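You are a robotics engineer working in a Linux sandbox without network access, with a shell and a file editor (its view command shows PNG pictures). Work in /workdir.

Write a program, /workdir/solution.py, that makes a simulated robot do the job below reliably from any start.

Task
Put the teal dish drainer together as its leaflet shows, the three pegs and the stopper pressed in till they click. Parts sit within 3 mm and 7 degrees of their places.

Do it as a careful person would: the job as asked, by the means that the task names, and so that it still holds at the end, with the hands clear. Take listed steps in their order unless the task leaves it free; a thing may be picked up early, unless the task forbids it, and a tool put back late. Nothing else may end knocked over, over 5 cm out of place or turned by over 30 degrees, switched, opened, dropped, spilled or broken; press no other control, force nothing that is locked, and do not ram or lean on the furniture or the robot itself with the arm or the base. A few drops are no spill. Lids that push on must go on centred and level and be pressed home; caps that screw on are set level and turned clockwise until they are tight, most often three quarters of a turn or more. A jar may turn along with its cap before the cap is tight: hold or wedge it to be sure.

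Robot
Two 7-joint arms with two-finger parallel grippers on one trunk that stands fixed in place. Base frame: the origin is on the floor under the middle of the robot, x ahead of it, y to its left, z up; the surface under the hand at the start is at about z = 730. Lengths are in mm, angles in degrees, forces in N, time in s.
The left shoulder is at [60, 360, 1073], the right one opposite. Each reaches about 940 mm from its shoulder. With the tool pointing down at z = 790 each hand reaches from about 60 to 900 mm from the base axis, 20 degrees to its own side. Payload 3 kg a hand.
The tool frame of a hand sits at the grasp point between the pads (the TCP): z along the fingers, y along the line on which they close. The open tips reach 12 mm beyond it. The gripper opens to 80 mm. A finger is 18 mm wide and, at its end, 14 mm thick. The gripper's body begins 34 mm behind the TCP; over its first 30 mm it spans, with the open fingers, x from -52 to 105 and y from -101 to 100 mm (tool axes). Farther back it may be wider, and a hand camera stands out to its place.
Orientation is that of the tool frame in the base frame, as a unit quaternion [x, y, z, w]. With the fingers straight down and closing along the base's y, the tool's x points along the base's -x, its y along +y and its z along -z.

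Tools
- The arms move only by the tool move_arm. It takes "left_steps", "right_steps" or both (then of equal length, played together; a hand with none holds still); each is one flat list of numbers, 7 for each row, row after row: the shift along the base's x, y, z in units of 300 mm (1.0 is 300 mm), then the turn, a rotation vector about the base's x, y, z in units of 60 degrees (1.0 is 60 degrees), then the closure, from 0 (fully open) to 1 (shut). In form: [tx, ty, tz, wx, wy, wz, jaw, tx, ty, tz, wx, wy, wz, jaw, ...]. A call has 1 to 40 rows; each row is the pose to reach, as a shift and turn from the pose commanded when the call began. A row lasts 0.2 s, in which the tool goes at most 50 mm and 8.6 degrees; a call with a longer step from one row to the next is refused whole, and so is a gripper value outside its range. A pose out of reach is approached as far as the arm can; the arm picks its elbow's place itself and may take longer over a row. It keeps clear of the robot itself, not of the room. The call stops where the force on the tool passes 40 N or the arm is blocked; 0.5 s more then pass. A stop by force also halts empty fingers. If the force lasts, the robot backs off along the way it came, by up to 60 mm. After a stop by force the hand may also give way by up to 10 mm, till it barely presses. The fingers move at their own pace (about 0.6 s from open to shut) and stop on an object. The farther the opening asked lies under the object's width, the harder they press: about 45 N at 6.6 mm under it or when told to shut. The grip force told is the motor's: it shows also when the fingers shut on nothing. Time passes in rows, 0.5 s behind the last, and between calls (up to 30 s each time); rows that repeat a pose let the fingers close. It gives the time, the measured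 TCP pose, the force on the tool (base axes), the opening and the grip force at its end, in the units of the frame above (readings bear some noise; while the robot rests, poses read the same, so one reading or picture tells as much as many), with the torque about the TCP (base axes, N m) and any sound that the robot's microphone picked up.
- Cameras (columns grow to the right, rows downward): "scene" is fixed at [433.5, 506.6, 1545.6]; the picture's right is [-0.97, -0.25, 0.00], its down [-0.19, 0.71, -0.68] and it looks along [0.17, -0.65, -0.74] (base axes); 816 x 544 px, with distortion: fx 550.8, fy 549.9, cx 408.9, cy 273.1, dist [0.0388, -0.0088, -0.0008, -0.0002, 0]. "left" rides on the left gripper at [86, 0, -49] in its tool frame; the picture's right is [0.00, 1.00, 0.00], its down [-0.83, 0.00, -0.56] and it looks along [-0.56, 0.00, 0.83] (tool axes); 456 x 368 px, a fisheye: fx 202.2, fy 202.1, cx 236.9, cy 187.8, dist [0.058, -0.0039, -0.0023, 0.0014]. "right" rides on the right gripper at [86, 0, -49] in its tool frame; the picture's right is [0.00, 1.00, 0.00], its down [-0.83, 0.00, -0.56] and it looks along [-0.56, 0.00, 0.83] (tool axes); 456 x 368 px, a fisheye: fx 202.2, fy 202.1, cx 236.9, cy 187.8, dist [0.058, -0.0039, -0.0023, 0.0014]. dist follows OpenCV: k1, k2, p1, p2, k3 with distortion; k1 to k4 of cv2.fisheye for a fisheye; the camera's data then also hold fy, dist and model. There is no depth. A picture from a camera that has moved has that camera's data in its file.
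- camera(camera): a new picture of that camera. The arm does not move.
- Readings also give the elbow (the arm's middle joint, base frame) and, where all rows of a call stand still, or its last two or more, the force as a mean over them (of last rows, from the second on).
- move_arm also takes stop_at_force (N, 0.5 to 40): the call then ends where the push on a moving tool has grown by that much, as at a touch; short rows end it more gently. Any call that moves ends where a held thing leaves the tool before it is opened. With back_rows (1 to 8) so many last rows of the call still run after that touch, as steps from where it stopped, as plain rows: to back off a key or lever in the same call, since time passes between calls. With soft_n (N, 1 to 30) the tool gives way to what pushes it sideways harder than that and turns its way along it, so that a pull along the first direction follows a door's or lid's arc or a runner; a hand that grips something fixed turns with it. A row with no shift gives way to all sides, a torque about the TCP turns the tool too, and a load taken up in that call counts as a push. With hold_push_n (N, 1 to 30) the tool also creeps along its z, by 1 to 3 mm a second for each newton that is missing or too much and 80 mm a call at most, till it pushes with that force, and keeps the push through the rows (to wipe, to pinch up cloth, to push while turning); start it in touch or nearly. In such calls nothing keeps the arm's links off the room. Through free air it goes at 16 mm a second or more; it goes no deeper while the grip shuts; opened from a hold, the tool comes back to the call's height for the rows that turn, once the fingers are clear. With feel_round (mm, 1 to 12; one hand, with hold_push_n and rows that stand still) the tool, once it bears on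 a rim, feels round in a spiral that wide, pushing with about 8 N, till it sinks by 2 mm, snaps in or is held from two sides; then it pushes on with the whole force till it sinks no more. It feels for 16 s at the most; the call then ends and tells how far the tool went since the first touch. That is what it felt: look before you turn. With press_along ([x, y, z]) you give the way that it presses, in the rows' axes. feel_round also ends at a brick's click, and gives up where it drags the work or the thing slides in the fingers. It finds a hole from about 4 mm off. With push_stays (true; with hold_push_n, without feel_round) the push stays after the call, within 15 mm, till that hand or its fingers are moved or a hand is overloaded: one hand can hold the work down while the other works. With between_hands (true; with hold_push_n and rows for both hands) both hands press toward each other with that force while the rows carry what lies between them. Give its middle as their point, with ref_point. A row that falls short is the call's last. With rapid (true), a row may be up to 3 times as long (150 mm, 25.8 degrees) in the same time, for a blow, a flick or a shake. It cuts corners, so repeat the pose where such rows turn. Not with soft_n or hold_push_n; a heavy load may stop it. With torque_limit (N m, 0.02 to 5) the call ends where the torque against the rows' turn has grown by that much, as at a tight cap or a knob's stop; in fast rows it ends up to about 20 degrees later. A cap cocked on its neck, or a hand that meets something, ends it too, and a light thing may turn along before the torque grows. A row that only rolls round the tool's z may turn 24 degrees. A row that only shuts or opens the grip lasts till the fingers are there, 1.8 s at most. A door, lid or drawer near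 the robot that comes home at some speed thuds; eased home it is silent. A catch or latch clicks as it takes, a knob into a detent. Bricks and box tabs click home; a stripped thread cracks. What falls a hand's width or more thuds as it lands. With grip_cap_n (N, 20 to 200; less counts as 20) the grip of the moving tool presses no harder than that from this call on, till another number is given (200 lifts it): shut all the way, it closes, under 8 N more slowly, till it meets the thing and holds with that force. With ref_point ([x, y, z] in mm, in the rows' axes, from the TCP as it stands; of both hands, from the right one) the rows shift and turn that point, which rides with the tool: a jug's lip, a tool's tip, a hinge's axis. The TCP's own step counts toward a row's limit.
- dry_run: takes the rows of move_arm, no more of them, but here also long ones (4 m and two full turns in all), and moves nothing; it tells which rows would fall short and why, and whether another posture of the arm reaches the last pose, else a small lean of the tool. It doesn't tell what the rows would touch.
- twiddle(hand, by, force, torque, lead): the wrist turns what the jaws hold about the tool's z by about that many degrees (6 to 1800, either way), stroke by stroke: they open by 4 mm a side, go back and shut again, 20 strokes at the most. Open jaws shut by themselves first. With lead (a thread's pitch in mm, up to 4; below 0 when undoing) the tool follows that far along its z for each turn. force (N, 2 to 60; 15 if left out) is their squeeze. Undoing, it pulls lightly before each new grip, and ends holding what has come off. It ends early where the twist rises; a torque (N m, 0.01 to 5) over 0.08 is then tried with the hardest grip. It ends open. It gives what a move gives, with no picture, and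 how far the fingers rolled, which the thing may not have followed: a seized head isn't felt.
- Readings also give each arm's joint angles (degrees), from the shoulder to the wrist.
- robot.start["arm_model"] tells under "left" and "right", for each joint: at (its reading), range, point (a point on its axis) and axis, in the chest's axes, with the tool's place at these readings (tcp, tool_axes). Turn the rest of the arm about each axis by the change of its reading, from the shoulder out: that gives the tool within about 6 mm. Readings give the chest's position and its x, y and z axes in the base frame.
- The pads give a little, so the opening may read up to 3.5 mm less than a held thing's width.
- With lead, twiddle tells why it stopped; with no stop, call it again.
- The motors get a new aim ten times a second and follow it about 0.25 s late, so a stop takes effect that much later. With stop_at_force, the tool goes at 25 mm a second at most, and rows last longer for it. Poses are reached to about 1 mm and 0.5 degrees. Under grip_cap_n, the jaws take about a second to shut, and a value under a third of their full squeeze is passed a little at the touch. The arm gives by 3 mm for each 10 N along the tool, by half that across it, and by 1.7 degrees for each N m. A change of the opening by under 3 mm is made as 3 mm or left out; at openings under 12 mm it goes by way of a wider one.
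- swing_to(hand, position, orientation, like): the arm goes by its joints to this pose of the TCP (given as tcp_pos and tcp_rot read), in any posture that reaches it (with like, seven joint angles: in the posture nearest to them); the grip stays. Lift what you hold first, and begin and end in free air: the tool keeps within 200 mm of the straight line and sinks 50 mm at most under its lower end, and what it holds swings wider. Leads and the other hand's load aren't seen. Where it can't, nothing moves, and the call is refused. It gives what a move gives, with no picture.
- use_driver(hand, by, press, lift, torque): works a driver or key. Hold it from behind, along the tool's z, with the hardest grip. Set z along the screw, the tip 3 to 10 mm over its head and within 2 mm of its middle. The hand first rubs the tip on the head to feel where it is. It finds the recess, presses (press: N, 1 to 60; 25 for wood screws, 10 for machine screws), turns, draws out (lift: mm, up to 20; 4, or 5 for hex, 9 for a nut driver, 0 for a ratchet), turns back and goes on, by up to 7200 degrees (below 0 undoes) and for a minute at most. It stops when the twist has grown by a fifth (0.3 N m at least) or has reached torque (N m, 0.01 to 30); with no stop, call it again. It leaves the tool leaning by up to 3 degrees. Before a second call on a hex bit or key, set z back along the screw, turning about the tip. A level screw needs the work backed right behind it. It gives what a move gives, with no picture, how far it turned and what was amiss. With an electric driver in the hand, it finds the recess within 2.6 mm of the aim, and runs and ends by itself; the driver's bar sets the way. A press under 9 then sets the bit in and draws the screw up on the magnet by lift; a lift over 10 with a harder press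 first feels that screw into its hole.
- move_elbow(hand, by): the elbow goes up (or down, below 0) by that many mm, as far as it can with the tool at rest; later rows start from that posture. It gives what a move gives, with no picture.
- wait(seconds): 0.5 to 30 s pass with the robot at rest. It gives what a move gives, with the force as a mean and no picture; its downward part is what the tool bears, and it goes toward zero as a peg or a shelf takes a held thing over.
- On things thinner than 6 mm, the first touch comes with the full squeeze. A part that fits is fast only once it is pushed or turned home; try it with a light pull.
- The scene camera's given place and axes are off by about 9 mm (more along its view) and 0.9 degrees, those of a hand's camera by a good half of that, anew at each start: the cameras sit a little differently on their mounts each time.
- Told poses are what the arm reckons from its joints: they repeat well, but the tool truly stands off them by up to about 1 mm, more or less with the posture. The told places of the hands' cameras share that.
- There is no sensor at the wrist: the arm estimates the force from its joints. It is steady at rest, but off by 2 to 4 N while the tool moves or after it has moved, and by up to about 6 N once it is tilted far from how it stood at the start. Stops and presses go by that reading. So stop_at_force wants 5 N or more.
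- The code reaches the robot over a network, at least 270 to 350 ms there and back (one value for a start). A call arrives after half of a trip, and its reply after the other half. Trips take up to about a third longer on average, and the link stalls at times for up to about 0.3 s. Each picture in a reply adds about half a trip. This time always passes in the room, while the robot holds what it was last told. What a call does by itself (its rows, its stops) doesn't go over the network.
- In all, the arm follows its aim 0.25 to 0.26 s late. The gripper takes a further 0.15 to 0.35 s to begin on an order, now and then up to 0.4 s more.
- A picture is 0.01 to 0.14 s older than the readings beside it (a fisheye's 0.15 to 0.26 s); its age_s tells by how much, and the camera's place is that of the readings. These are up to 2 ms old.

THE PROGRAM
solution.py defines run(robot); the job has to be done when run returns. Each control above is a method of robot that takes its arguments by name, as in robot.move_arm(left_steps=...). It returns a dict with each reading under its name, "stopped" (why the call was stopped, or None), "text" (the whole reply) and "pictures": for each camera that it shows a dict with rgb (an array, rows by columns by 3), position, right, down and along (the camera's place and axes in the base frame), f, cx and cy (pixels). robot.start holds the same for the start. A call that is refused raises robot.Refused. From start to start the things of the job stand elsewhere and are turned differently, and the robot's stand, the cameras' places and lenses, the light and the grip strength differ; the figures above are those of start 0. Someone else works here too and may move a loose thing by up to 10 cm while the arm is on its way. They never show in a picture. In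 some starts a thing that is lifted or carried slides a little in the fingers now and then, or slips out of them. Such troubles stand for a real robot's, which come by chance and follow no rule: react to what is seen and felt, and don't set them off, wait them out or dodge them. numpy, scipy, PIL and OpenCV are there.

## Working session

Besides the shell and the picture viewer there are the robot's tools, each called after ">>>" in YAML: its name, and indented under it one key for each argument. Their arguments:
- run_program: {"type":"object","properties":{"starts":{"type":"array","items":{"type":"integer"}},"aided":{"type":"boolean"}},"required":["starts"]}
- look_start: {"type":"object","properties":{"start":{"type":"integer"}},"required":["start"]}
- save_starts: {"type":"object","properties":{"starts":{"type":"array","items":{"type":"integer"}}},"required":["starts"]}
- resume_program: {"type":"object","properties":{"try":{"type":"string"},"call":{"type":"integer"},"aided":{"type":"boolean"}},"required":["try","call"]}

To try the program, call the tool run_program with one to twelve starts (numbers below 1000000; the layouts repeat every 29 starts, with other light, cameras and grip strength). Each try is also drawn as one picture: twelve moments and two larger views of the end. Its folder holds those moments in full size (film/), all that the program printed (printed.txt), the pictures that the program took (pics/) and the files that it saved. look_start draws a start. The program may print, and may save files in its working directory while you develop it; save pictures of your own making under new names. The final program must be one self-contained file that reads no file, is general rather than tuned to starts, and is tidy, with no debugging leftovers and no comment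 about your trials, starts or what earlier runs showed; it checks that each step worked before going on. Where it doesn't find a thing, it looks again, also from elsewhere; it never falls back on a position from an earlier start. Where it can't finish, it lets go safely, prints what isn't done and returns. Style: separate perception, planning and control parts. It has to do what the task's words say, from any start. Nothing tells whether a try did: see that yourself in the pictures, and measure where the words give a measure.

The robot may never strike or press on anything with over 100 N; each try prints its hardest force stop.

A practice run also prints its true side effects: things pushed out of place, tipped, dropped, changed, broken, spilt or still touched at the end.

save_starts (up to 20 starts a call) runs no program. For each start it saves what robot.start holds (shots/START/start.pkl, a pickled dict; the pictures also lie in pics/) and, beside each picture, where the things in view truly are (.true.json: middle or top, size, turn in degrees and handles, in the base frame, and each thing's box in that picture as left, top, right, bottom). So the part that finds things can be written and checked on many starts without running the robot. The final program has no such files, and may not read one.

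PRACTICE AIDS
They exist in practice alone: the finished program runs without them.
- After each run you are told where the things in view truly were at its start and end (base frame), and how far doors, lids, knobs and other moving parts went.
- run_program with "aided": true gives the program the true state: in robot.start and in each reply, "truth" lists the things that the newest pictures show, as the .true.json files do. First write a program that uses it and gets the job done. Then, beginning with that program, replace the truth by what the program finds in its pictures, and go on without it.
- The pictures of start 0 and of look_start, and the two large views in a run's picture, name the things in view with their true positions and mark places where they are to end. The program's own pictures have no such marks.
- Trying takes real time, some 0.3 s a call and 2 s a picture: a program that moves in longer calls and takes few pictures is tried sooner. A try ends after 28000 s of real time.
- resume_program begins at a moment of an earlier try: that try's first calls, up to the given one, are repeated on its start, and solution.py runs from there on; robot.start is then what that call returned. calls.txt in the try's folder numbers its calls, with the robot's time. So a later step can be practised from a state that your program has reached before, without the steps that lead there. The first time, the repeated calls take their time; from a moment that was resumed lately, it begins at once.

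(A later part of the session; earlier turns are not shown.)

```bash
cd /workdir && cat src/c_vision.py
```

```text
# ======================================================================================================
# Perception: cameras, and fitting a shape's edges to pictures
# ======================================================================================================

LENS_CIRCLE = np.radians(60)
EDGE_NOISE = 0.7
WEAKEST_EDGE = 0.025


class Estimate:
    """A pose, with how far it may be off along and about its own axes (mm and degrees)."""

    def __init__(self, pose, shifts=(0, 0, 0), turns=(0, 0, 0)):
        self.pose = pose.copy()
        self.spread = np.concatenate([np.broadcast_to(shifts, 3), np.radians(np.broadcast_to(turns, 3))]) + 1e-7
        self.moved = np.zeros(6)

    def move(self, delta):
        self.pose = self.pose @ nudge(delta)
        self.moved += delta

    def fix(self):
        self.spread[:], self.moved[:] = 1e-7, 0


def hidden(eye, points, bodies, grow):
    """Which of the points lie in or behind one of the (shape, pose) bodies, as seen from the eye."""
    result = np.zeros(len(points), bool)
    for shape, pose in bodies:
        back = inverse(pose)
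        result |= shape.hides(carry(back, eye), carry(back, points), grow)
    return result


class View:
    """A picture from a hand's camera. Its true place is the told one, corrected by the camera's mount
    and by the slack of the arm's own reckoning."""

    def __init__(self, picture, mount, hands):
        self.picture, self.mount, self.hands = picture, mount, hands
        axes = np.column_stack([picture[name] for name in ("right", "down", "along")])
        self.told = frame(picture["position"], Rotation.from_matrix(axes).as_matrix())
        self.slack = Estimate(np.eye(4))
        self.rgb = cv2.GaussianBlur(picture["rgb"].astype(np.float32), (0, 0), 0.7)

    @property
    def pose(self):
        return self.told @ self.mount.pose @ self.slack.pose

    @property
    def eye(self):
        return self.pose[:3, 3]

    def pixels(self, local):
        """Where points, given in the camera's frame, appear."""
        data = self.picture
        off_axis = np.hypot(local[..., 0], local[..., 1]) + 1e-9
        angle = np.arctan2(off_axis, local[..., 2])
        scale = angle * np.polyval([*data["dist"][::-1], 1], angle ** 2) / off_axis
        return local[..., :2] * scale[..., None] * [data["f"], data["fy"]] + [data["cx"], data["cy"]]

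    def project(self, points):
        return self.pixels(carry(inverse(self.pose), points))

    def sees(self, points, blockers=(), hand_margin=1.5):
        """Which points are in the picture and hidden neither by a hand nor by a (shape, pose) blocker."""
        local = carry(inverse(self.pose), points)
        at = self.pixels(local)
        height, width = self.rgb.shape[:2]
        seen = (unit(local)[:, 2] > np.cos(LENS_CIRCLE)) & (at > 3).all(1) & (at < [width - 4, height - 4]).all(1)
        for bodies, grow in ((self.hands, hand_margin), (blockers, 0.7)):
            seen[seen] = ~hidden(self.eye, points[seen], bodies, grow)
        return seen

    @cached_property
    def teal(self):
        red, green, blue = np.moveaxis(self.rgb, -1, 0)
        return np.clip((np.minimum(green, blue * 1.2) - red) / (green + 15) * 4, 0, 1)

    @cached_property
    def warmth(self):
        """How much redder each pixel is than the wood of the table."""
        warmth = np.log((self.rgb[..., 0] + 6) / (self.rgb[..., 2] + 6))
        return warmth - np.median(np.append(warmth[(warmth > 0.35) & (warmth < 1)], np.float32(0.6)))

    @cached_property
    def grey(self):
        return np.clip((-0.12 - self.warmth) / 0.14, 0, 1) * (1 - self.teal)

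    @cached_property
    def orange(self):
        return np.clip((self.warmth - 0.15) / 0.25, 0, 1)

    @cached_property
    def foreign(self):
        return np.maximum(self.grey + self.teal, self.orange)

    @cached_property
    def slopes(self):
        """Products of the colour's slopes along rows and columns, relative to the brightness."""
        smooth = cv2.GaussianBlur(self.rgb, (0, 0), 0.8)
        scale = 8 * (cv2.GaussianBlur(smooth, (0, 0), 3).mean(2, keepdims=True) + 20)
        dx, dy = cv2.Sobel(smooth, -1, 1, 0) / scale, cv2.Sobel(smooth, -1, 0, 1) / scale
        return np.dstack([(dx * dx).sum(2), 2 * (dx * dy).sum(2), (dy * dy).sum(2)])


def look_up(image, at, method=cv2.INTER_LINEAR):
    """The image's values at an array of pixel places (rows by columns by 2)."""
    return cv2.remap(image, at.astype(np.float32), None, method, borderMode=cv2.BORDER_REPLICATE)


class Sighting:
    """One shape in one view. Its pose is `place`, in the frame `carrier` if a hand holds it."""

    def __init__(self, view, shape, place, blockers=(), carrier=np.eye(4), hand_margin=1.5):
        self.view, self.shape, self.place = view, shape, place
        self.blockers, self.carrier, self.hand_margin = blockers, carrier, hand_margin
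        self.select()

    @property
    def to_camera(self):
        return inverse(self.view.pose) @ self.carrier @ self.place.pose

    def select(self):
        pose = self.carrier @ self.place.pose
        samples = self.shape.shown(carry(inverse(pose), self.view.eye))
        samples = samples[self.view.sees(carry(pose, samples[:, :3]), self.blockers, self.hand_margin)]
        self.points, self.tangents = samples[:, :3], samples[:, 3:6]

    def project(self):
        """The samples' pixels and edge normals, and how the pixels move with the camera and the shape."""
        relative = self.to_camera
        local = carry(relative, self.points)
        at = self.view.pixels(local)
        slope = (self.view.pixels(local[:, None] + 0.01 * np.eye(3)) - at[:, None]).transpose(0, 2, 1) / 0.01
        own_slope = slope @ relative[:3, :3]
        tangent = unit(np.einsum("nik,nk->ni", own_slope, self.tangents))
        by_camera = -np.concatenate([slope, np.cross(local[:, None], slope)], 2)
        by_shape = np.concatenate([own_slope, np.cross(self.points[:, None], own_slope)], 2)
        return at, tangent[:, ::-1] * [1, -1], by_camera, by_shape

    def match(self, reach, layer="rgb"):
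        """Finds, within `reach` pixels across each sample, the edge that the picture shows."""
        at, self.normals = self.project()[:2]
        steps = np.arange(-reach - 1, reach + 1.01, 0.5)
        line = at[:, None] + steps[:, None] * self.normals[:, None]
        aside = self.normals[:, None, ::-1] * [0.7, -0.7]
        image = getattr(self.view, layer)
        colour = sum(look_up(image, line + k * aside, cv2.INTER_CUBIC) for k in (-1, 0, 1)) / 3
        if layer == "rgb":
            rise = np.linalg.norm(colour[:, 2:] - colour[:, :-2], axis=2) / (colour.mean((1, 2)) + 20)[:, None]
        else:
            rise = np.abs(colour[:, 2:] - colour[:, :-2])
        before, here, after, steps = rise[:, :-2], rise[:, 1:-1], rise[:, 2:], steps[2:-2]
        merit = here * (here >= after) * (here > before) * np.exp(-(steps / reach) ** 2)
        best = np.arange(len(at)), merit.argmax(1)
        bend = np.minimum(before[best] - 2 * here[best] + after[best], -1e-9)
        self.offsets = steps[best[1]] + 0.25 * np.clip((before[best] - after[best]) / bend, -1, 1)
        self.found = at + self.offsets[:, None] * self.normals
        strength = here[best] * (merit[best] > 0)
        self.weights = np.clip(strength / WEAKEST_EDGE - 1, 0, 3) / 3


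def fit(sightings, reaches=(3, 2, 1.5), layer="rgb"):
    """Moves the shapes, mounts and slacks, each within its spread, till the edges lie on the pictures'."""
    unknowns = list({id(e): e for s in sightings for e in (s.place, s.view.mount, s.view.slack)}.values())
    span = {id(e): slice(6 * k, 6 * k + 6) for k, e in enumerate(unknowns)}
    spread = np.concatenate([e.spread for e in unknowns])
    for reach in reaches:
        for sighting in sightings:
            sighting.select()
        active = [s for s in sightings if len(s.points)]
        for sighting in active:
            sighting.match(reach, layer)
        for tolerance in (0.5 * reach, 0.3 * reach, 0.3 * reach):
            normal = np.eye(len(spread))
            pull = -np.concatenate([e.moved for e in unknowns]) / spread
            for s in active:
                at, _, by_camera, by_shape = s.project()
                miss = ((s.found - at) * s.normals).sum(1)
                weight = s.weights / (1 + (miss / tolerance) ** 2) / max(EDGE_NOISE, tolerance) ** 2
                columns = np.r_[span[id(s.place)], span[id(s.view.mount)], span[id(s.view.slack)]]
                rows = np.einsum("ni,nik->nk", s.normals, np.concatenate([by_shape, by_camera, by_camera], 2))
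                rows = rows * spread[columns]
                normal[np.ix_(columns, columns)] += rows.T @ (rows * weight[:, None])
                pull[columns] += rows.T @ (weight * miss)
            delta = np.linalg.solve(normal, pull) * spread
            for estimate in unknowns:
                estimate.move(delta[span[id(estimate)]])
    return support(sightings)


def support(sightings):
    """The share of the shapes' edges that the pictures bear out."""
    shares = []
    for sighting in sightings:
        if len(sighting.points):
            sighting.match(2.5)
            shares.append(np.sqrt(sighting.weights) * np.exp(-(sighting.offsets / 1.0) ** 2))
    shares = np.concatenate(shares + [np.zeros(8)])
    return float(shares.mean())


def search(sightings, deltas):
    """Moves the sightings' common shape by the one of the small changes that brings most edges to bear."""
    turns = Rotation.from_rotvec(deltas[:, 3:]).as_matrix()
    every = slice(None, None, max(1, sum(len(s.points) for s in sightings) // 400))
    merit = np.zeros(len(deltas))
    for sighting in (s for s in sightings if len(s.points)):
        normals = sighting.project()[1][every]
        across = np.column_stack([normals[:, 0] ** 2, normals.prod(1), normals[:, 1] ** 2])
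        for batch in np.array_split(np.arange(len(deltas)), len(deltas) // 400 + 1):
            points = sighting.points[every] @ turns[batch].transpose(0, 2, 1) + deltas[batch, None, :3]
            slopes = look_up(sighting.view.slopes, sighting.view.pixels(carry(sighting.to_camera, points)))
            strength = np.sqrt(np.maximum(2 * (slopes * across).sum(2) - slopes[..., 0] - slopes[..., 2], 0))
            merit[batch] += (strength / (strength + 0.06)).sum(1)
    sightings[0].place.move(deltas[merit.argmax()])


def changes(**ranges):
    """All combinations of small changes; each of x, y, z, rx, ry, rz is given as (limit, steps to either side)."""
    axes = []
    for name in ("x", "y", "z", "rx", "ry", "rz"):
        limit, steps = ranges.get(name, (0, 0))
        values = np.unique(np.linspace(-limit, limit, 2 * steps + 1))
        axes.append(np.radians(values) if name[0] == "r" else values)
    return grid(*axes)
```

```bash
cd /workdir && cat -n src/d_world.py | sed -n 1,260p
```

```text
     1	# ======================================================================================================
     2	# Perception: finding things on the table, and keeping track of them
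     3	# ======================================================================================================
     4	
     5	TABLE = 730.0
     6	CELL = 2.0
     7	AREA_X, AREA_Y = np.arange(330, 1050, CELL), np.arange(-640, 512, CELL)
     8	SURE = 0.42
     9	NOWHERE = shift(-1000)
    10	
    11	
    12	@dataclass(eq=False)
    13	class Thing:
    14	    """A thing in the room. One that stands in another, its host, has its place in the host's frame."""
    15	    kind: Kind
    16	    place: np.ndarray
    17	    host: "Thing" = None
    18	    home: tuple = None          # the block that it came in, and its place there
    19	    seat: np.ndarray = None     # its seat in its host, once it is built in
    20	    clicked: bool = False
    21	
    22	    @property
    23	    def pose(self):
    24	        return self.host.pose @ self.place if self.host else self.place
    25	
    26	    @property
    27	    def root(self):
    28	        """The free-standing thing that it stands in, or itself."""
    29	        return self.host.root if self.host else self
    30	
    31	    @property
    32	    def body(self):
    33	        return self.kind.shape, self.pose
    34	
    35	    @property
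    36	    def top(self):
    37	        return carry(self.pose, self.kind.shape.corners)[:, 2].max()
    38	
    39	    @property
    40	    def missing(self):
    41	        return self.root.place is NOWHERE
    42	
    43	    @property
    44	    def stray(self):
    45	        """Whether it is a part that stands neither in something nor as it should on the table."""
    46	        at_rest = self.home is None and gap(self.place, on_table(self.place)) < 2 and tilt_of(self.place) < 5
    47	        return self.host is None and not self.missing and not at_rest
    48	
    49	    def lose(self):
    50	        self.host, self.place, self.seat = None, NOWHERE, None
    51	
    52	
    53	class Chart:
    54	    """Several views laid over each other on level planes. What truly lies in a plane coincides there."""
    55	
    56	    def __init__(self, views, blockers=()):
    57	        self.views, self.blockers, self.layers = views, blockers, {}
    58	
    59	    def layer(self, name, height):
    60	        if (name, height) not in self.layers:
    61	            points = grid(AREA_X, AREA_Y, [TABLE + height]).reshape(len(AREA_X), len(AREA_Y), 3)
    62	            sparse = points[2::4, 2::4].reshape(-1, 3)
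    63	            total, weights = 0, 0.15
    64	            for view in self.views:
    65	                rays = view.eye - sparse
    66	                weight = view.sees(sparse, self.blockers, 6) * unit(rays)[:, 2] * 300 ** 2 / (rays * rays).sum(1)
    67	                weight = np.kron(np.minimum(weight, 1).reshape(len(AREA_X) // 4, -1), np.ones((4, 4)))
    68	                at = view.project(points)
    69	                total = total + weight * (self.edges(view, at) if name == "edges" else look_up(getattr(view, name), at))
    70	                weights = weights + weight
    71	            self.layers[name, height] = (total / weights).astype(np.complex64 if name == "edges" else np.float32)
    72	        return self.layers[name, height]
    73	
    74	    @staticmethod
    75	    def edges(view, at):
    76	        """Edge strength and direction, as complex numbers with twice the direction's angle."""
    77	        image = cv2.GaussianBlur(look_up(view.rgb, at), (0, 0), 0.6)
    78	        scale = 8 * (cv2.GaussianBlur(image, (0, 0), 2).mean(2, keepdims=True) + 20)
    79	        squared = (((cv2.Sobel(image, -1, 0, 1) + 1j * cv2.Sobel(image, -1, 1, 0)) / scale) ** 2).sum(2)
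    80	        return squared / (np.abs(squared) + 0.05 ** 2)
    81	
    82	    def spots(self, tint, barred, count=3):
    83	        """The middles of the largest patches of a tint, outside the barred cells."""
    84	        heights = np.array([4, 12, 21, 30])
    85	        filled = np.dstack([ndimage.binary_opening(self.layer(tint, z) > 0.65) & ~barred for z in heights])
    86	        labels = ndimage.label(filled)[0]
    87	        largest = np.argsort(-np.bincount(labels.ravel())[1:])[:count] + 1
    88	        cells = [np.nonzero(labels == label) for label in largest]
    89	        return [np.array([AREA_X[i].mean(), AREA_Y[j].mean(), TABLE + heights[k].mean()]) for i, j, k in cells]
    90	
    91	    def guesses(self, shape, cues, yaws, count):
    92	        """The level poses at which the shape's outlines and sections match the layers best."""
    93	        stencils = [stencil(shape, *cue) for cue in cues]
    94	        spectra = [fft.fft2(self.layer(*cue).astype(np.complex64)) for cue in cues]
    95	        best, best_yaw = np.full(spectra[0].shape, -9.0), np.zeros(spectra[0].shape)
    96	        step = np.degrees(2 * CELL / max(np.abs(places).max() for places, _ in stencils))
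    97	        for yaw in np.arange(yaws[0], yaws[1] + 0.1, step):
    98	            spin, product = np.exp(1j * np.radians(yaw)), 0
    99	            for (name, _), (places, weights), spectrum in zip(cues, stencils, spectra):
   100	                kernel, cells = np.zeros_like(spectrum), np.round(places * spin / CELL)
   101	                np.add.at(kernel, (cells.real.astype(int), cells.imag.astype(int)),
   102	                          weights * (spin ** 2 if name == "edges" else 1))
   103	                product = product + spectrum * fft.fft2(kernel).conj()
   104	            merit = fft.ifft2(product).real
   105	            best_yaw[merit > best] = yaw
   106	            best = np.maximum(best, merit)
   107	        peaks = np.argwhere(best == ndimage.maximum_filter(best, 11))
   108	        peaks = peaks[np.argsort(-best[tuple(peaks.T)])][:count]
   109	        return [level(AREA_X[i], AREA_Y[j], TABLE, best_yaw[i, j]) for i, j in peaks]
   110	
   111	
   112	def footprints(bodies, margin):
   113	    """The chart's cells that lie under one of the (shape, pose) bodies, or within a margin of it."""
   114	    covered = np.zeros((len(AREA_X), len(AREA_Y)), np.uint8)
   115	    for shape, pose in bodies:
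   116	        cells = (carry(pose, shape.corners)[:, 1::-1] - [AREA_Y[0], AREA_X[0]]) / CELL
   117	        cv2.fillConvexPoly(covered, cv2.convexHull(cells.round().astype(np.int32)), 1)
   118	    return cv2.distanceTransform(1 - covered, cv2.DIST_L2, 5) <= margin / CELL
   119	
   120	
   121	def from_above(shape):
   122	    """The more or less level edge samples that show from above."""
   123	    samples = shape.shown(2000 * UP)
   124	    return samples[np.abs(samples[:, 5]) < 0.5]
   125	
   126	
   127	def stencil(shape, layer, height):
   128	    """Places (as complex numbers) and weights that pick the shape out of a chart's layer."""
   129	    if layer == "edges":
   130	        rows = from_above(shape)
   131	        rows = rows[np.abs(rows[:, 2] - height) < 3]
   132	        return rows[:, :2] @ [1, 1j], -(rows[:, 3:5] @ [1, 1j]) ** 2 / len(rows)
   133	    xs, ys = (np.arange(-limit, limit + 1) for limit in np.abs(shape.corners[:, :2]).max(0).round() + 14)
   134	    places = grid(xs, ys)
   135	    distance = ndimage.distance_transform_edt(~shape.section(places, height).reshape(len(xs), -1)).ravel()
   136	    inside, around = distance == 0, (distance > 4) & (distance < 12)
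   137	    return (places @ [1, 1j])[inside | around], (inside / inside.sum() - around / around.sum())[inside | around]
   138	
   139	
   140	def on_table(pose):
   141	    return level_under(pose, TABLE)
   142	
   143	
   144	def settle(views, shape, pose, blockers=(), within=6, round_thing=False):
   145	    """Fits a level shape that lies within some mm of the given pose. Gives its pose and its support."""
   146	    degrees = 0 if round_thing else min(20, np.degrees(within / np.abs(shape.corners[:, :2]).max()))
   147	    place = Estimate(pose, (30, 30, 0), (0, 0, 3 * degrees))
   148	    sightings = [Sighting(view, shape, place, blockers) for view in views]
   149	    steps = min(8, round(within / 1.5))
   150	    search(sightings, changes(x=(within, steps), y=(within, steps), rz=(degrees, steps)))
   151	    borne = fit(sightings, (3, 2, 1.5))
   152	    return place.pose, borne
   153	
   154	
   155	def tumble(views, kind, pose, blockers=(), within=6, degrees=14, trials=3000):
   156	    """Fits a part that may be shifted and turned any way from the given pose. Gives its pose and its support,
   157	    in which its top and bottom count double, as only they tell which way up it is."""
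   158	    middle = shift(z=kind.height / 2)
   159	    shape, turns = kind.shape.at(inverse(middle)), degrees * np.array([1, 1, kind.period > 0])
   160	    place = Estimate(pose @ middle, 3 * within, 3 * turns)
   161	    sightings = [Sighting(view, shape, place, blockers, hand_margin=0.7) for view in views]
   162	    scatter = np.random.default_rng(0).normal(0, 0.5, (trials, 6)) * np.append([within] * 3, np.radians(turns))
   163	    for share in (1, 0.4):
   164	        search(sightings, np.vstack([np.zeros(6), share * scatter]))
   165	    borne = fit(sightings, (3, 2, 1.5, 1.5))
   166	    shape.samples = shape.samples[np.abs(shape.samples[:, 2]) > 0.3 * kind.height]
   167	    for sighting in sightings:
   168	        sighting.select()
   169	    return place.pose @ inverse(middle), (borne + support(sightings)) / 2
   170	
   171	
   172	def best_views(views, shape, pose, blockers, count=7):
   173	    """The views that show most of a shape, and show it largest."""
   174	    def worth(view):
   175	        return len(Sighting(view, shape, Estimate(pose), blockers).points) / np.linalg.norm(view.eye - pose[:3, 3])
   176	    return sorted(views, key=worth, reverse=True)[:count]
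   177	
   178	
   179	def resting(shape, degrees):
   180	    """How a shape, tipped about its x axis, rests on a level surface."""
   181	    corners = carry(turn("x", degrees), shape.corners)
   182	    return shift(0, -(corners[:, 1].min() + corners[:, 1].max()) / 2, -corners[:, 2].min()) @ turn("x", degrees)
   183	
   184	
   185	def lying(chart, kind):
   186	    """Poses at which a bar, on any of its faces and at any height, matches the edges in a chart."""
   187	    found = []
   188	    for degrees, floor in itertools.product((0, 90), (0, FLOOR, 14, 20, 26)):
   189	        rest = raised(resting(kind.shape, degrees), floor)
   190	        shape = kind.shape.at(rest)
   191	        for guess in chart.guesses(shape, [("edges", shape.corners[:, 2].max().round())], (0, 180), 3):
   192	            views = best_views(chart.views, shape, guess, chart.blockers, 5)
   193	            pose, borne = settle(views, shape, guess, chart.blockers, 5)
   194	            found.append((pose @ rest, borne * (not sunk(shape, pose, chart.blockers))))
   195	    return [pose for pose, _ in sorted(found, key=lambda pair: -pair[1])[:6]]
   196	
   197	
   198	def embed(chart, kind, spot, count=12):
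   199	    """Poses near a spot, turned any way, at which a part lies most wholly within what all views show in its tint."""
   200	    middle, random = shift(z=kind.height / 2), np.random.default_rng(0)
   201	    skin = random.permutation(carry(inverse(middle), kind.shape.skin))[:100]
   202	    size = np.linalg.norm(skin, axis=1).max()
   203	    step = size / 20
   204	    cells = grid(np.arange(64), np.arange(64), np.arange(64))
   205	    corner = spot - 32 * step
   206	    views = best_views(chart.views, kind.shape, frame(spot), chart.blockers, 10)
   207	    volume = tinted(views, kind.tint, corner + step * cells, chart.blockers) ** 2 * (corner[2] + step * cells[:, 2] > TABLE)
   208	
   209	    def merit(places, turns):
   210	        at = places[:, None] + skin @ turns.as_matrix().transpose(0, 2, 1) / step
   211	        return ndimage.map_coordinates(volume.reshape(64, 64, 64), at.transpose(2, 0, 1), order=1).mean(1)
   212	
   213	    places = random.choice(cells, 20000, p=(volume ** 3 + 1e-9) / (volume ** 3 + 1e-9).sum()).astype(float)
   214	    turns = Rotation.random(len(places), random)
   215	    best = np.argsort(-merit(places, turns))[:150]
   216	    for spread in np.geomspace(2, 0.3, 6):
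   217	        places = np.repeat(places[best], 30, axis=0) + random.normal(0, spread, (4500, 3))
   218	        turns = Rotation.from_rotvec(random.normal(0, spread / 14, (4500, 3))) * turns[np.repeat(best, 30)]
   219	        merits = merit(places, turns)
   220	        best = merits.reshape(150, 30).argmax(1) + 30 * np.arange(150)
   221	    poses = []
   222	    for k in sorted(best, key=lambda k: -merits[k]):
   223	        pose = frame(corner + step * places[k], turns[k].as_matrix())
   224	        if merits[k] > max(0.4, 0.8 * merits.max()) and all(abs(pose[:3, 2] @ kept[:3, 2]) < 0.9 for kept in poses):
   225	            poses.append(pose)
   226	    DEBUG.append(("embed", np.round([merits.max()], 2), frame(spot)))
   227	    return [pose @ turn("x", flip) @ inverse(middle) for pose in poses[:count] for flip in (0, 180)]
   228	
   229	
   230	def tinted(views, tint, points, blockers):
   231	    """For each point, the share of the views that show it in a tint, out of those that could see it."""
   232	    total, count = 0, 0.2
   233	    for view in views:
   234	        seen = view.sees(points, blockers)
   235	        total += seen * ndimage.map_coordinates(getattr(view, tint), view.project(points).T[::-1], order=1)
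   236	        count += seen
   237	    return total / count
   238	
   239	
   240	def tint_share(views, kind, pose, blockers):
   241	    """How much of a part at a pose shows in its tint."""
   242	    shares = tinted(views, kind.tint, carry(pose, kind.shape.skin), blockers) if kind.tint else np.ones(1)
   243	    return min(1.0, np.percentile(shares, 60) / 0.7)
   244	
   245	
   246	def sunk(shape, pose, bodies):
   247	    """Whether a shape would reach well into the table or into one of the (shape, pose) bodies."""
   248	    points = carry(pose, shape.skin)
   249	    return points[:, 2].min() < TABLE - 4 or any(body.touches(carry(inverse(at), points), -4) for body, at in bodies)
   250	
   251	
   252	def sits(kind, place, seat):
   253	    """Whether a part's place is close enough to a seat."""
   254	    off = inverse(seat) @ place
   255	    turned = abs(wrap(yaw_of(off), 180)) if kind.period else 0
   256	    return np.hypot(*off[:2, 3]) < 2.6 and off[2, 3] < 4 and tilt_of(off) < 5 and turned < 5
   257	
   258	
   259	def ribs_across(views, pose):
   260	    """The cup's pose, turned by a quarter if need be so that its ribs stand on its x axis."""
```

```bash
cd /workdir && cat -n src/d_world.py | sed -n 260,490p
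```

```text
   260	    """The cup's pose, turned by a quarter if need be so that its ribs stand on its x axis."""
   261	    def borne(candidate):
   262	        return support([Sighting(view, RIBS, Estimate(candidate), [(CUP.shape, candidate)]) for view in views])
   263	    return max((pose, pose @ turn("z", 90)), key=borne)
   264	
   265	
   266	def calibrate(views, guess):
   267	    """Fits the base and the cameras' mounts together. Gives the base's pose and its support in each view."""
   268	    place = Estimate(guess, (30, 30, 0.5), (0.05, 0.05, 10))
   269	    fit([Sighting(view, BASE_OUTLINE, place, hand_margin=8) for view in views], (20, 12, 8, 4), "teal")
   270	    either_way = [Estimate(on_table(place.pose) @ turn("z", yaw), (5, 5, 0.2), (0.05, 0.05, 3)) for yaw in (0, 180)]
   271	    place = max(either_way, key=lambda way: support([Sighting(view, BASE.shape, way) for view in views]))
   272	    for view in views:
   273	        view.slack = Estimate(np.eye(4), 0.3, 0.05)
   274	    sightings = [Sighting(view, BASE.shape, place) for view in views]
   275	    fit(sightings, (4, 3, 2, 1.5, 1.5))
   276	    for view in views:
   277	        view.slack.fix()
   278	        view.mount.fix()
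   279	    return on_table(place.pose), [support([sighting]) for sighting in sightings if len(sighting.points) > 150]
   280	
   281	
   282	class World:
   283	    """What the robot believes to stand on the table."""
   284	
   285	    def __init__(self):
   286	        self.things = []
   287	        self.clutter = np.zeros((len(AREA_X), len(AREA_Y)))
   288	        self.scenery = self.clutter > 0     # where there was clutter from the first
   289	
   290	    def stock(self, base_pose):
   291	        """Enters the base, and the things that the kit comes with, so far without places."""
   292	        self.things.append(Thing(BASE, base_pose))
   293	        for kind in LOOSE_KINDS:
   294	            for _ in range(kind.count):
   295	                thing = Thing(kind, NOWHERE)
   296	                self.things += [thing] + [Thing(part, place, thing, (thing, place)) for part, place in kind.riders]
   297	
   298	    def all(self, kind):
   299	        return [thing for thing in self.things if thing.kind is kind]
   300	
   301	    def riders(self, host):
   302	        direct = [thing for thing in self.things if thing.host is host]
   303	        return direct + [rider for thing in direct for rider in self.riders(thing)]
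   304	
   305	    def bodies(self, without=()):
   306	        return [thing.body for thing in self.things if thing not in without and not thing.missing]
   307	
   308	    def besides(self, host):
   309	        return self.bodies([host] + self.riders(host))
   310	
   311	    def whole(self, host, origin):
   312	        """The shape of a thing with all that stands in it, in the frame `origin`."""
   313	        shape = Shape()
   314	        for thing in [host] + self.riders(host):
   315	            shape.join(thing.kind.shape, inverse(origin) @ thing.pose)
   316	        return shape
   317	
   318	    def open_steps(self):
   319	        """What is still to be built in, in the leaflet's order: the kind of part, its host and its seat."""
   320	        steps = []
   321	        for kind, host_kind, seats in STEPS:
   322	            host = self.all(host_kind)[0]
   323	            free = [seat for seat in seats if not any(part.seat is seat for part in self.all(kind))]
   324	            if kind is DIVIDER:
   325	                free.sort(key=lambda seat: -(host.pose @ seat)[1, 3])
   326	            steps += [(kind, host, seat) for seat in free]
   327	        return steps
   328	
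   329	    # ---- From a survey of the whole table
   330	
   331	    def update(self, views):
   332	        """Finds out anew where everything is."""
   333	        chart = Chart(views)
   334	        for thing in [thing for thing in self.things if thing.host is None and thing.kind is not LEAFLET]:
   335	            if not self.locate(thing, chart) and thing.kind.handling:
   336	                thing.lose()
   337	        if not self.all(LEAFLET):
   338	            self.locate_leaflet(chart)
   339	        for part in [thing for thing in self.things if thing.host and not thing.missing]:
   340	            if not self.confirm(part, best_views(views, *part.body, self.bodies([part]))):
   341	                for thing in self.riders(part) + [part]:
   342	                    thing.lose()
   343	        for part in self.things:
   344	            if part.kind.handling and part.place is NOWHERE:
   345	                self.find(part, views)
   346	        self.measure_clutter(views)
   347	        if not self.scenery.any():
   348	            self.scenery = ndimage.binary_dilation(self.clutter > 0, iterations=6)
   349	
   350	    def locate(self, thing, chart):
   351	        """Searches for a thing that stands upright on the table. Tells whether it is there."""
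   352	        kind, others = thing.kind, self.besides(thing)
   353	        if not kind.cues:
   354	            return False
   355	        shape = self.whole(thing, thing.place)
   356	        cues = [cue for cue in kind.cues if cue[0] == "edges" or cue[1] < shape.corners[:, 2].max()]
   357	        guesses = chart.guesses(shape, cues, (0, 360 if len(self.riders(thing)) > 1 else kind.period), 5)
   358	        if kind is BASE:
   359	            guesses = [guesses[0], guesses[0] @ turn("z", 180)]
   360	        if not thing.missing:
   361	            guesses.append(on_table(thing.place))
   362	        found = [settle(chart.views, shape, guess, others, 5, kind.period == 0) for guess in guesses]
   363	        pose, borne = max(found, key=lambda pair: pair[1] * all(gap(pair[0], at) > 18 for _, at in others))
   364	        DEBUG.append((kind.name, [round(b, 2) for _, b in found], pose))
   365	        if borne > kind.sure:
   366	            thing.place = ribs_across(chart.views, pose) if kind is CUP else pose
   367	        return borne > kind.sure
   368	
   369	    def locate_leaflet(self, chart):
   370	        """Finds the leaflet by the strip along its foot. If it isn't found, it counts as clutter."""
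   371	        guesses = chart.guesses(leaflet_foot_shape(), LEAFLET.cues, (-125, -55), 3)
   372	        found = [settle(chart.views, LEAFLET.shape, guess, self.bodies(), 8) for guess in guesses]
   373	        pose, borne = max(found, key=lambda pair: pair[1])
   374	        DEBUG.append(("leaflet", [round(b, 2) for _, b in found], pose))
   375	        if borne > LEAFLET.sure:
   376	            self.things.append(Thing(LEAFLET, pose))
   377	
   378	    def confirm(self, part, views):
   379	        """Tells whether a part stands in its host as it is believed to."""
   380	        place = Estimate(part.place, 1.5, (1.5, 1.5, 2 if part.kind.period else 0))
   381	        others = self.bodies([part])
   382	        borne = fit([Sighting(view, part.kind.shape, place, others, part.host.pose) for view in views])
   383	        DEBUG.append(("placed", f"{borne:.2f} {part.kind.name[:3]}", inverse(part.place) @ place.pose))
   384	        return borne > SURE and sits(part.kind, place.pose, part.place)
   385	
   386	    def find(self, part, views):
   387	        """Searches for a lost part: in its block or a seat, or lying on the table or on the kit."""
   388	        kind, others = part.kind, self.bodies()
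   389	
   390	        def fitted(pose, trials=3000):
   391	            pose, borne = tumble(best_views(views, kind.shape, pose, others), kind, pose, others, trials=trials)
   392	            return pose, borne * tint_share(views, kind, pose, others)
   393	
   394	        def best_of(fits, count):
   395	            return sorted((fit for fit in fits if not sunk(kind.shape, fit[0], others)), key=lambda fit: -fit[1])[:count]
   396	
   397	        places = [host.pose @ raised(seat, by) for other, host, seat in self.open_steps() if other is kind
   398	                  for by in (0, min(kind.handling.entry, 10))]
   399	        places += [block.pose @ place for block, place in filter(None, [part.home])]
   400	        found = [(pose, borne) for place in places for pose, borne in [fitted(place)] if gap(pose, place) < 7]
   401	        rough = best_of((fitted(guess, 200) for guess in self.guesses(kind, Chart(views, others))), 5)
   402	        found += best_of(rough + [fitted(pose) for pose, _ in rough], 3)
   403	        pose, borne = max(found, key=lambda pair: pair[1], default=(None, 0))
   404	        DEBUG.append(("cands", [(pose[:3, 3].round(), round(tilt_of(pose)), round(borne, 2)) for pose, borne in found+rough], np.eye(4)))
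   405	        DEBUG.append(("NOTE find " + kind.name, [round(b, 2) for _, b in found], pose if found else np.eye(4)))
   406	        if borne > kind.sure - 0.1:
   407	            part.place = ribs_across(views, pose) if kind is CUP else pose
   408	
   409	    def guesses(self, kind, chart):
   410	        """Poses at which a fallen part may lie."""
   411	        if not kind.tint:
   412	            return lying(chart, kind)
   413	        barred = self.scenery | (np.abs(AREA_X - 640) > 280)[:, None] | (np.abs(AREA_Y) > 470)
   414	        barred |= footprints([thing.body for thing in self.all(LEAFLET)], 32)
   415	        barred |= footprints([thing.body for thing in self.things if thing.kind.tint == kind.tint], 5)
   416	        return [pose for spot in chart.spots(kind.tint, barred) for pose in embed(chart, kind, spot)]
   417	
   418	    def measure_clutter(self, views):
   419	        """How high things may stand that are no part of the kit: up to where some view sees past them."""
   420	        unknown = ~footprints(self.bodies(), 14)
   421	        chart, standing = Chart(views, self.bodies()), unknown
   422	        self.clutter[:] = 0
   423	        for height, top in itertools.pairwise((3, 14, 28, 44, 62, 85, 115, 150, 270)):
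   424	            filled = ndimage.binary_opening(chart.layer("foreign", height) > 0.5)
   425	            standing = ndimage.binary_dilation(standing, iterations=2) & filled & unknown
   426	            self.clutter[standing] = top
   427	
   428	    # ---- From a close look
   429	
   430	    def track(self, thing, views, within=6, blockers=()):
   431	        """Corrects the pose of a free-standing thing from new views. Tells whether it is there."""
   432	        ground, round_thing = on_table(thing.place), thing.kind.period == 0 and tilt_of(thing.place) < 10
   433	        shape, others = self.whole(thing, ground), self.besides(thing) + list(blockers)
   434	        pose, borne = settle(views, shape, ground, others, within, round_thing)
   435	        DEBUG.append(("track " + thing.kind.name, round(borne, 2), inverse(ground) @ pose))
   436	        if borne > SURE:
   437	            thing.place = pose @ inverse(ground) @ thing.place
   438	        return borne > SURE
   439	
   440	    def moved(self, view):
   441	        """A thing that should be in plain sight in a view but isn't; None if there is none."""
   442	        for thing in self.things:
   443	            if thing.host is None and not thing.missing and thing.kind is not LEAFLET:
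   444	                place = Estimate(thing.place, (2, 2, 0), (0, 0, 1))
   445	                sighting = Sighting(view, self.whole(thing, thing.place), place, self.besides(thing))
   446	                if len(sighting.points) > 60 and fit([sighting], (2, 1.5)) < 0.33:
   447	                    return thing
   448	        return None
   449	
   450	    def register(self, host, views, blockers):
   451	        """Fits a host closely to the first view, and the other views to the host."""
   452	        root, others = host.root, self.bodies([host.root]) + list(blockers)
   453	        place = Estimate(root.pose, (2, 2, 0.6), (0.12, 0.12, 1))
   454	        for view in views[1:]:
   455	            view.slack = Estimate(np.eye(4), 1.0, 0.15)
   456	        fit([Sighting(view, root.kind.shape, place, others) for view in views], (2, 1.5))
   457	        for view in views[1:]:
   458	            view.slack.fix()
   459	        root.place = on_table(place.pose)
   460	        if host is not root:
   461	            inner = Estimate(level_under(host.place, host.seat[2, 3]), (1.5, 1.5, 0), (0, 0, 2))
   462	            others = self.bodies([host]) + list(blockers)
   463	            fit([Sighting(view, host.kind.shape, inner, others, place.pose) for view in views])
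   464	            host.place = inner.pose
   465	
   466	    def held_pose(self, part, grip, tool, views):
   467	        """Measures how a part sits between the fingers: close to the given grip, or slid along their faces and
   468	        turned. Gives the tool's pose in the part's frame, and whether the part has slid."""
   469	        shape, others = part.kind.shape.at(inverse(grip)), self.bodies()
   470	        firm, slid = Estimate(np.eye(4), (0.7, 0.3, 0.3), 0.5), Estimate(np.eye(4), (10, 0.3, 12), (0.5, 8, 0.5))
   471	        sightings = [[Sighting(view, shape, place, others, tool, 0.7) for view in views] for place in (firm, slid)]
   472	        search(sightings[1], changes(x=(12, 7), z=(27, 15), ry=(12, 7)))
   473	        firm_support, slid_support = (fit(some, (4, 3, 2, 1.5)) for some in sightings)
   474	        DEBUG.append(("dheld", round(firm_support, 2), firm.pose))
   475	        DEBUG.append(("dheld", round(slid_support, 2), slid.pose))
   476	        if slid_support > max(firm_support + 0.1, 0.4):
   477	            return grip @ inverse(slid.pose), True
   478	        return grip @ inverse(firm.pose) if firm_support > 0.3 else grip, False
   479	
   480	
   481	DEBUG = []
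```

```bash
cd /workdir && cat -n src/e_plan.py | sed -n 1,280p
```

```text
     1	# ======================================================================================================
     2	# Planning: reach, clearance, routes, grasps and viewpoints
     3	# ======================================================================================================
     4	
     5	SIDES = {"left": 1, "right": -1}
     6	SHOULDERS = {side: np.array([60.0, 360.0 * sign, 1073.0]) for side, sign in SIDES.items()}
     7	UPPER_ARM, FOREARM, WRIST_OFFSET, TOOL_LENGTH = 326.0, 393.0, 88.0, 207.0
     8	LONGEST_REACH = 712.0
     9	ROLL_RANGE, ROLL_MIDDLE = 150.0, -45.0      # of the left hand's yaw against the arm's bearing
    10	LEAST_BEND = 4.0                            # of the tool against the forearm, toward the trunk
    11	DOWN = turn("y", 180)
    12	CAMERA = frame((86, 0, -49), np.array([[0, 1, 0], [-0.8277, 0, -0.5612], [-0.5612, 0, 0.8277]]).T)
    13	MARGINS = (1, 2, 4, 8, 13)
    14	SAG = 22.0                                  # room under a carried part, in case it slides in the fingers
    15	SKYLINE = TABLE + 116                       # hands travel above every loose thing, wherever it may be by then
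    16	ARM_GAP = 25.0
    17	DRAG_OPENING = 56.0
    18	EASY, AWKWARD = 5.0, 8.5                    # costs of a transfer
    19	BOWL = np.vstack([-UP, ring(0.4, -0.92, count=6), ring(0.75, -0.66, count=12), ring(0.97, -0.25, count=14)])
    20	MEETING = np.array([520.0, 0.0, 1000.0])    # where one hand passes a part to the other
    21	APPROACH = 70.0
    22	ASKEW = (0, -25, 25, -55, 55, -85, 85)
    23	SKEWS = (-15, 15, -28, 28, -40, 40)
    24	FINGERTIP = 12.0
    25	
    26	
    27	def other(side):
    28	    return "left" if side == "right" else "right"
    29	
    30	
    31	def tool_pose(position, yaw=0.0, lean=0.0):
    32	    """The hand pointing down with its camera behind it; a lean swings the fingers forward."""
    33	    return level(*position, yaw) @ turn("y", -lean) @ DOWN
    34	
    35	
    36	def rest_pose(side):
    37	    return tool_pose((450, 430 * SIDES[side], 1050))
    38	
    39	
    40	def wrist_of(side, pose):
    41	    """The wrist's centre, in the posture that brings it nearest to the shoulder."""
    42	    axis = pose[:3, 2]
    43	    flange = pose[:3, 3] - TOOL_LENGTH * axis
    44	    inward = SHOULDERS[side] - flange
    45	    return flange + WRIST_OFFSET * unit(inward - (inward @ axis) * axis)
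    46	
    47	
    48	def elbow_of(side, wrist):
    49	    """The elbow, in the posture that has it on top."""
    50	    length, line = np.linalg.norm(wrist - SHOULDERS[side]), unit(wrist - SHOULDERS[side])
    51	    along = min(UPPER_ARM, (length ** 2 + UPPER_ARM ** 2 - FOREARM ** 2) / (2 * length))
    52	    return SHOULDERS[side] + along * line + np.sqrt(UPPER_ARM ** 2 - along ** 2) * unit(UP - line[2] * line)
    53	
    54	
    55	def heading(side, pose):
    56	    """The hand's yaw, counted so that the last joint has no stop between two reachable headings."""
    57	    x, y = (pose[:3, 3] - SHOULDERS[side])[:2]
    58	    middle = np.degrees(np.arctan2(y, x)) + ROLL_MIDDLE * SIDES[side]
    59	    upright = (pose @ DOWN)[:3, :3]
    60	    yaw = np.degrees(np.arctan2(upright[1, 0] - upright[0, 1], upright[0, 0] + upright[1, 1]))
    61	    return middle + wrap(yaw - middle), abs(wrap(yaw - middle))
    62	
    63	
    64	def strain(side, pose):
    65	    """How near the arm is to its limits: 0 at ease, 1 for each limit that it is at, infinite beyond one."""
    66	    wrist = wrist_of(side, pose)
    67	    stretch = np.linalg.norm(wrist - SHOULDERS[side])
    68	    if not 240 < stretch < LONGEST_REACH or (twist := heading(side, pose)[1]) > ROLL_RANGE:
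    69	        return np.inf
    70	    aside = unit(np.cross(UP, wrist - SHOULDERS[side]))
    71	    inward = np.cross(aside, unit(wrist - elbow_of(side, wrist)))
    72	    bend, sideways = np.degrees(np.arcsin(np.clip([inward, aside] @ pose[:3, 2], -1, 1)))
    73	    bend += max(0, abs(sideways) - 30)
    74	    spare = np.array([(LONGEST_REACH - stretch) / 40, (ROLL_RANGE - twist) / 30, (bend - LEAST_BEND) / 12])
    75	    return np.maximum(0, 1 - spare).sum() if spare.min() >= 0 else np.inf
    76	
    77	
    78	def forearm_spheres(side, pose):
    79	    """Centres and radii of spheres that enclose the wrist, the lobe on its inner side, and the forearm."""
    80	    wrist = wrist_of(side, pose)
    81	    elbow = elbow_of(side, wrist)
    82	    lobe = wrist + 80 * SIDES[side] * unit(np.cross(pose[:3, 2], wrist - SHOULDERS[side]))
    83	    centres = np.vstack([lobe, lobe + 90 * unit(elbow - wrist), np.linspace(wrist, elbow, 5)])
    84	    return centres, np.array([60, 50, 65, 65, 70, 75, 75])
    85	
    86	
    87	def arm_spheres(side, pose):
    88	    """Centres and radii of spheres that enclose the hand and the forearm."""
    89	    hand = np.array([(0, -30, -15, 38), (0, 30, -15, 38), (95, 0, -65, 32), (-35, 0, -63, 28), (0, -50, -137, 58),
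    90	                     (0, 50, -137, 58), (0, 0, -TOOL_LENGTH, 75)] + [(0, y, -73, 48) for y in (-70, -25, 25, 70)])
    91	    centres, radii = forearm_spheres(side, pose)
    92	    return np.vstack([carry(pose, hand[:, :3]), centres]), np.append(hand[:, 3], radii)
    93	
    94	
    95	def arm_gap(spheres, others):
    96	    distances = np.linalg.norm(spheres[0][:, None] - others[0], axis=2)
    97	    return (distances - spheres[1][:, None] - others[1]).min()
    98	
    99	
   100	@cache
   101	def hand_points(opening):
   102	    """Points on the fingers, and on the rest of the hand."""
   103	    fingers, rest = hand_solids(opening)
   104	    return np.vstack([Solid(corners).skin(2.5) for corners in fingers]), palm_points()
   105	
   106	
   107	@cache
   108	def palm_points():
   109	    return np.vstack([Solid(corners).skin(7.0) for corners in hand_solids(0)[1]])
   110	
   111	
   112	class Relief:
   113	    """The height of everything on the table, in cells of a millimetre."""
   114	    ORIGIN, SIZE = np.array([250, -750]), np.array([950, 1400])
   115	
   116	    def __init__(self, world, without=()):
   117	        heights = np.zeros(self.SIZE, np.float32)
   118	        clutter = np.kron(ndimage.maximum_filter(world.clutter, 5), np.ones((int(CELL), int(CELL))))
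   119	        x, y = (np.array([AREA_X[0], AREA_Y[0]]) - self.ORIGIN).astype(int)
   120	        heights[x:x + clutter.shape[0], y:y + clutter.shape[1]] = clutter
   121	        heights += TABLE
   122	        for shape, pose in world.bodies(without):
   123	            for solid in (solid.at(pose) for solid in shape.solids):
   124	                low, high = self.cells(solid.corners.min(0)), self.cells(solid.corners.max(0))
   125	                cells = grid(np.arange(low[0], high[0] + 1), np.arange(low[1], high[1] + 1))
   126	                under, top = solid.span(cells + self.ORIGIN)
   127	                np.maximum.at(heights, tuple(cells[top >= under].T), top[top >= under].astype(np.float32))
   128	        self.grown = {}
   129	        for smaller, margin in itertools.pairwise((0,) + MARGINS):
   130	            disc = cv2.getStructuringElement(cv2.MORPH_ELLIPSE, (2 * (margin - smaller) + 1,) * 2)
   131	            heights = self.grown[margin] = cv2.dilate(heights, disc)
   132	
   133	    def cells(self, points):
   134	        return np.clip(np.round(points[..., :2] - self.ORIGIN).astype(int), 0, self.SIZE - 1)
   135	
   136	    def room(self, points, headroom):
   137	        """The widest of the margins that the points keep to all sides; 0 if they keep none."""
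   138	        cells, lowest = tuple(self.cells(points).T), points[:, 2] - headroom
   139	        return next((margin for margin in MARGINS[::-1] if (lowest > self.grown[margin][cells]).all()), 0)
   140	
   141	    def spares_forearm(self, side, pose):
   142	        centres, radii = forearm_spheres(side, pose)
   143	        return self.room((centres[:, None] + radii[:, None, None] * BOWL).reshape(-1, 3), 8) == MARGINS[-1]
   144	
   145	    def crowding(self, pose, opening):
   146	        """A cost for how tightly the hand fits at a pose, and on the way straight down to it."""
   147	        fingers, rest = hand_points(round(opening))
   148	        finger_room = self.room(carry(pose, fingers), 1.0)
   149	        palm_room = finger_room and self.room(carry(pose, rest), 4.0)
   150	        return 3 / finger_room + 12 / palm_room if palm_room >= 4 else np.inf
   151	
   152	
   153	def glide(side, start, goal, stride=45.0):
   154	    """The poses on a straight move, a row apart, turning the way that the last joint allows."""
   155	    yaws = heading(side, start)[0], heading(side, goal)[0]
   156	    first, last = (turn("z", -yaw) @ pose for yaw, pose in zip(yaws, (start, goal)))
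   157	    swing = rotation_between(first, last)
   158	    count = int(max(gap(start, goal) / stride, (abs(yaws[1] - yaws[0]) + np.linalg.norm(swing)) / 7.5)) + 1
   159	    poses = []
   160	    for share in np.arange(1, count + 1) / count:
   161	        pose = turn("z", np.interp(share, (0, 1), yaws)) @ turn(swing, share * np.linalg.norm(swing)) @ first
   162	        poses.append(frame(start[:3, 3] + share * (goal - start)[:3, 3], pose[:3, :3]))
   163	    return poses
   164	
   165	
   166	def route(side, start, goal, relief, opening, other_arm, load=None):
   167	    """Corners of a way that goes straight up from the start, across clear of everything, and straight down
   168	    to the goal; None if there is none. `load` holds the points of a carried part, in the tool frame."""
   169	    hand = np.vstack(hand_points(round(opening)))[::3]
   170	    everything = hand if load is None else np.vstack([hand, load])
   171	
   172	    def free(corners):
   173	        if any(carry(pose, everything)[:, 2].min() < SKYLINE for pose in corners):
   174	            return False
   175	        if not all(np.isfinite(strain(side, pose)) for pose in corners[1:]):
   176	            return False
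   177	        for pose in [corners[0]] + [p for pair in itertools.pairwise(corners) for p in glide(side, *pair, 15)]:
   178	            if relief.room(carry(pose, hand), 15) < 8 or arm_gap(arm_spheres(side, pose), other_arm) < ARM_GAP:
   179	                return False
   180	            if load is not None and relief.room(carry(pose, load), SAG) < 8:
   181	                return False
   182	            stretch = np.linalg.norm(wrist_of(side, pose) - SHOULDERS[side])
   183	            if stretch > LONGEST_REACH + 3 or not relief.spares_forearm(side, pose):
   184	                return False
   185	        return True
   186	
   187	    def drawn_in(pose, by):
   188	        return frame(by * unit((SHOULDERS[side] - pose[:3, 3]) * [1, 1, 0])) @ pose
   189	
   190	    ends = start[2, 3], goal[2, 3]
   191	    for detour in (0, 80, 160):
   192	        for z in np.arange(min(ends), max(*ends, 1010) + 20, 15):
   193	            first, last = at_height(start, max(z, ends[0])), at_height(goal, max(z, ends[1]))
   194	            corners = [first, drawn_in(first, detour), drawn_in(last, detour), last] if detour else [first, last]
   195	            if free(corners):
   196	                return corners + [goal]
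   197	    return None
   198	
   199	
   200	@dataclass
   201	class Transfer:
   202	    """One way to take a part and to put it into a seat."""
   203	    cost: float
   204	    side: str
   205	    part: Thing
   206	    grip: np.ndarray        # the tool's pose in the part's frame
   207	    opening: float
   208	    goal: np.ndarray        # the part's place in its new host: the seat, or the seat turned round
   209	
   210	
   211	@dataclass
   212	class Pinch:
   213	    """One way to pick a part up as it lies."""
   214	    cost: float
   215	    side: str
   216	    part: Thing
   217	    grip: np.ndarray
   218	    opening: float
   219	    width: float
   220	    swing: np.ndarray       # how the closing fingers turn the part square to themselves, in its frame
   221	
   222	
   223	@dataclass
   224	class Rescue:
   225	    """One way to pick up a fallen part, and to pass it to the other hand for a transfer."""
   226	    pinch: Pinch
   227	    meeting: np.ndarray     # the part's pose while it is passed
   228	    transfer: Transfer
   229	
   230	
   231	@dataclass
   232	class Drag:
   233	    """One way to slide a part under the fingertips. Its footing is a level frame under its middle."""
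   234	    cost: float
   235	    side: str
   236	    part: Thing
   237	    footing: np.ndarray     # in the part's frame
   238	    touch: np.ndarray       # the tool's pose on the footing
   239	    opening: float
   240	    goal: np.ndarray        # of the footing
   241	
   242	
   243	def grips(kind, leans):
   244	    """The ways to hold a kind of part, each with a cost."""
   245	    handling = kind.handling
   246	    for spin, lean in grid(np.arange(0, 360, kind.period or 15), leans):
   247	        for (rank, height), offset in itertools.product(enumerate(handling.heights), handling.offsets):
   248	            dip = FINGERTIP * (np.cos(np.radians(lean)) - 1) + 9 * abs(np.sin(np.radians(lean)))
   249	            yield 0.5 * rank + abs(lean) / 12 + abs(offset) / 25, tool_pose((offset, 0, height + dip), spin, lean)
   250	
   251	
   252	class Judge:
   253	    """Rates poses of the hands over one relief, and remembers its ratings."""
   254	
   255	    def __init__(self, relief):
   256	        self.relief, self.known = relief, {}
   257	
   258	    def cost(self, side, pose, opening):
   259	        key = side, opening, (pose.round(2) + 0.0).tobytes()
   260	        if key not in self.known:
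   261	            cost = strain(side, pose)
   262	            if np.isfinite(cost):
   263	                cost += strain(side, raised(pose, 70)) + self.relief.crowding(pose, opening)
   264	            if np.isfinite(cost) and not self.relief.spares_forearm(side, pose):
   265	                cost = np.inf
   266	            self.known[key] = cost
   267	        return self.known[key]
   268	
   269	    def takings(self, kind, pose, leans):
   270	        """The feasible ways to take a part that stands at a pose: cost, side, grip and opening."""
   271	        for (cost, grip), side in itertools.product(grips(kind, leans), SIDES):
   272	            tool = pose @ grip
   273	            if np.isinf(strain(side, tool)):
   274	                continue
   275	            crowding, opening = min((self.cost(side, tool, opening) + 0.6 * rank, opening)
   276	                                    for rank, opening in enumerate(kind.handling.openings))
   277	            if np.isfinite(crowding):
   278	                yield cost + crowding + max(0, -tool[1, 3] * SIDES[side]) / 100, side, grip, opening
   279	
   280	    def setting(self, side, kind, grip, seat, yaw_before):
```

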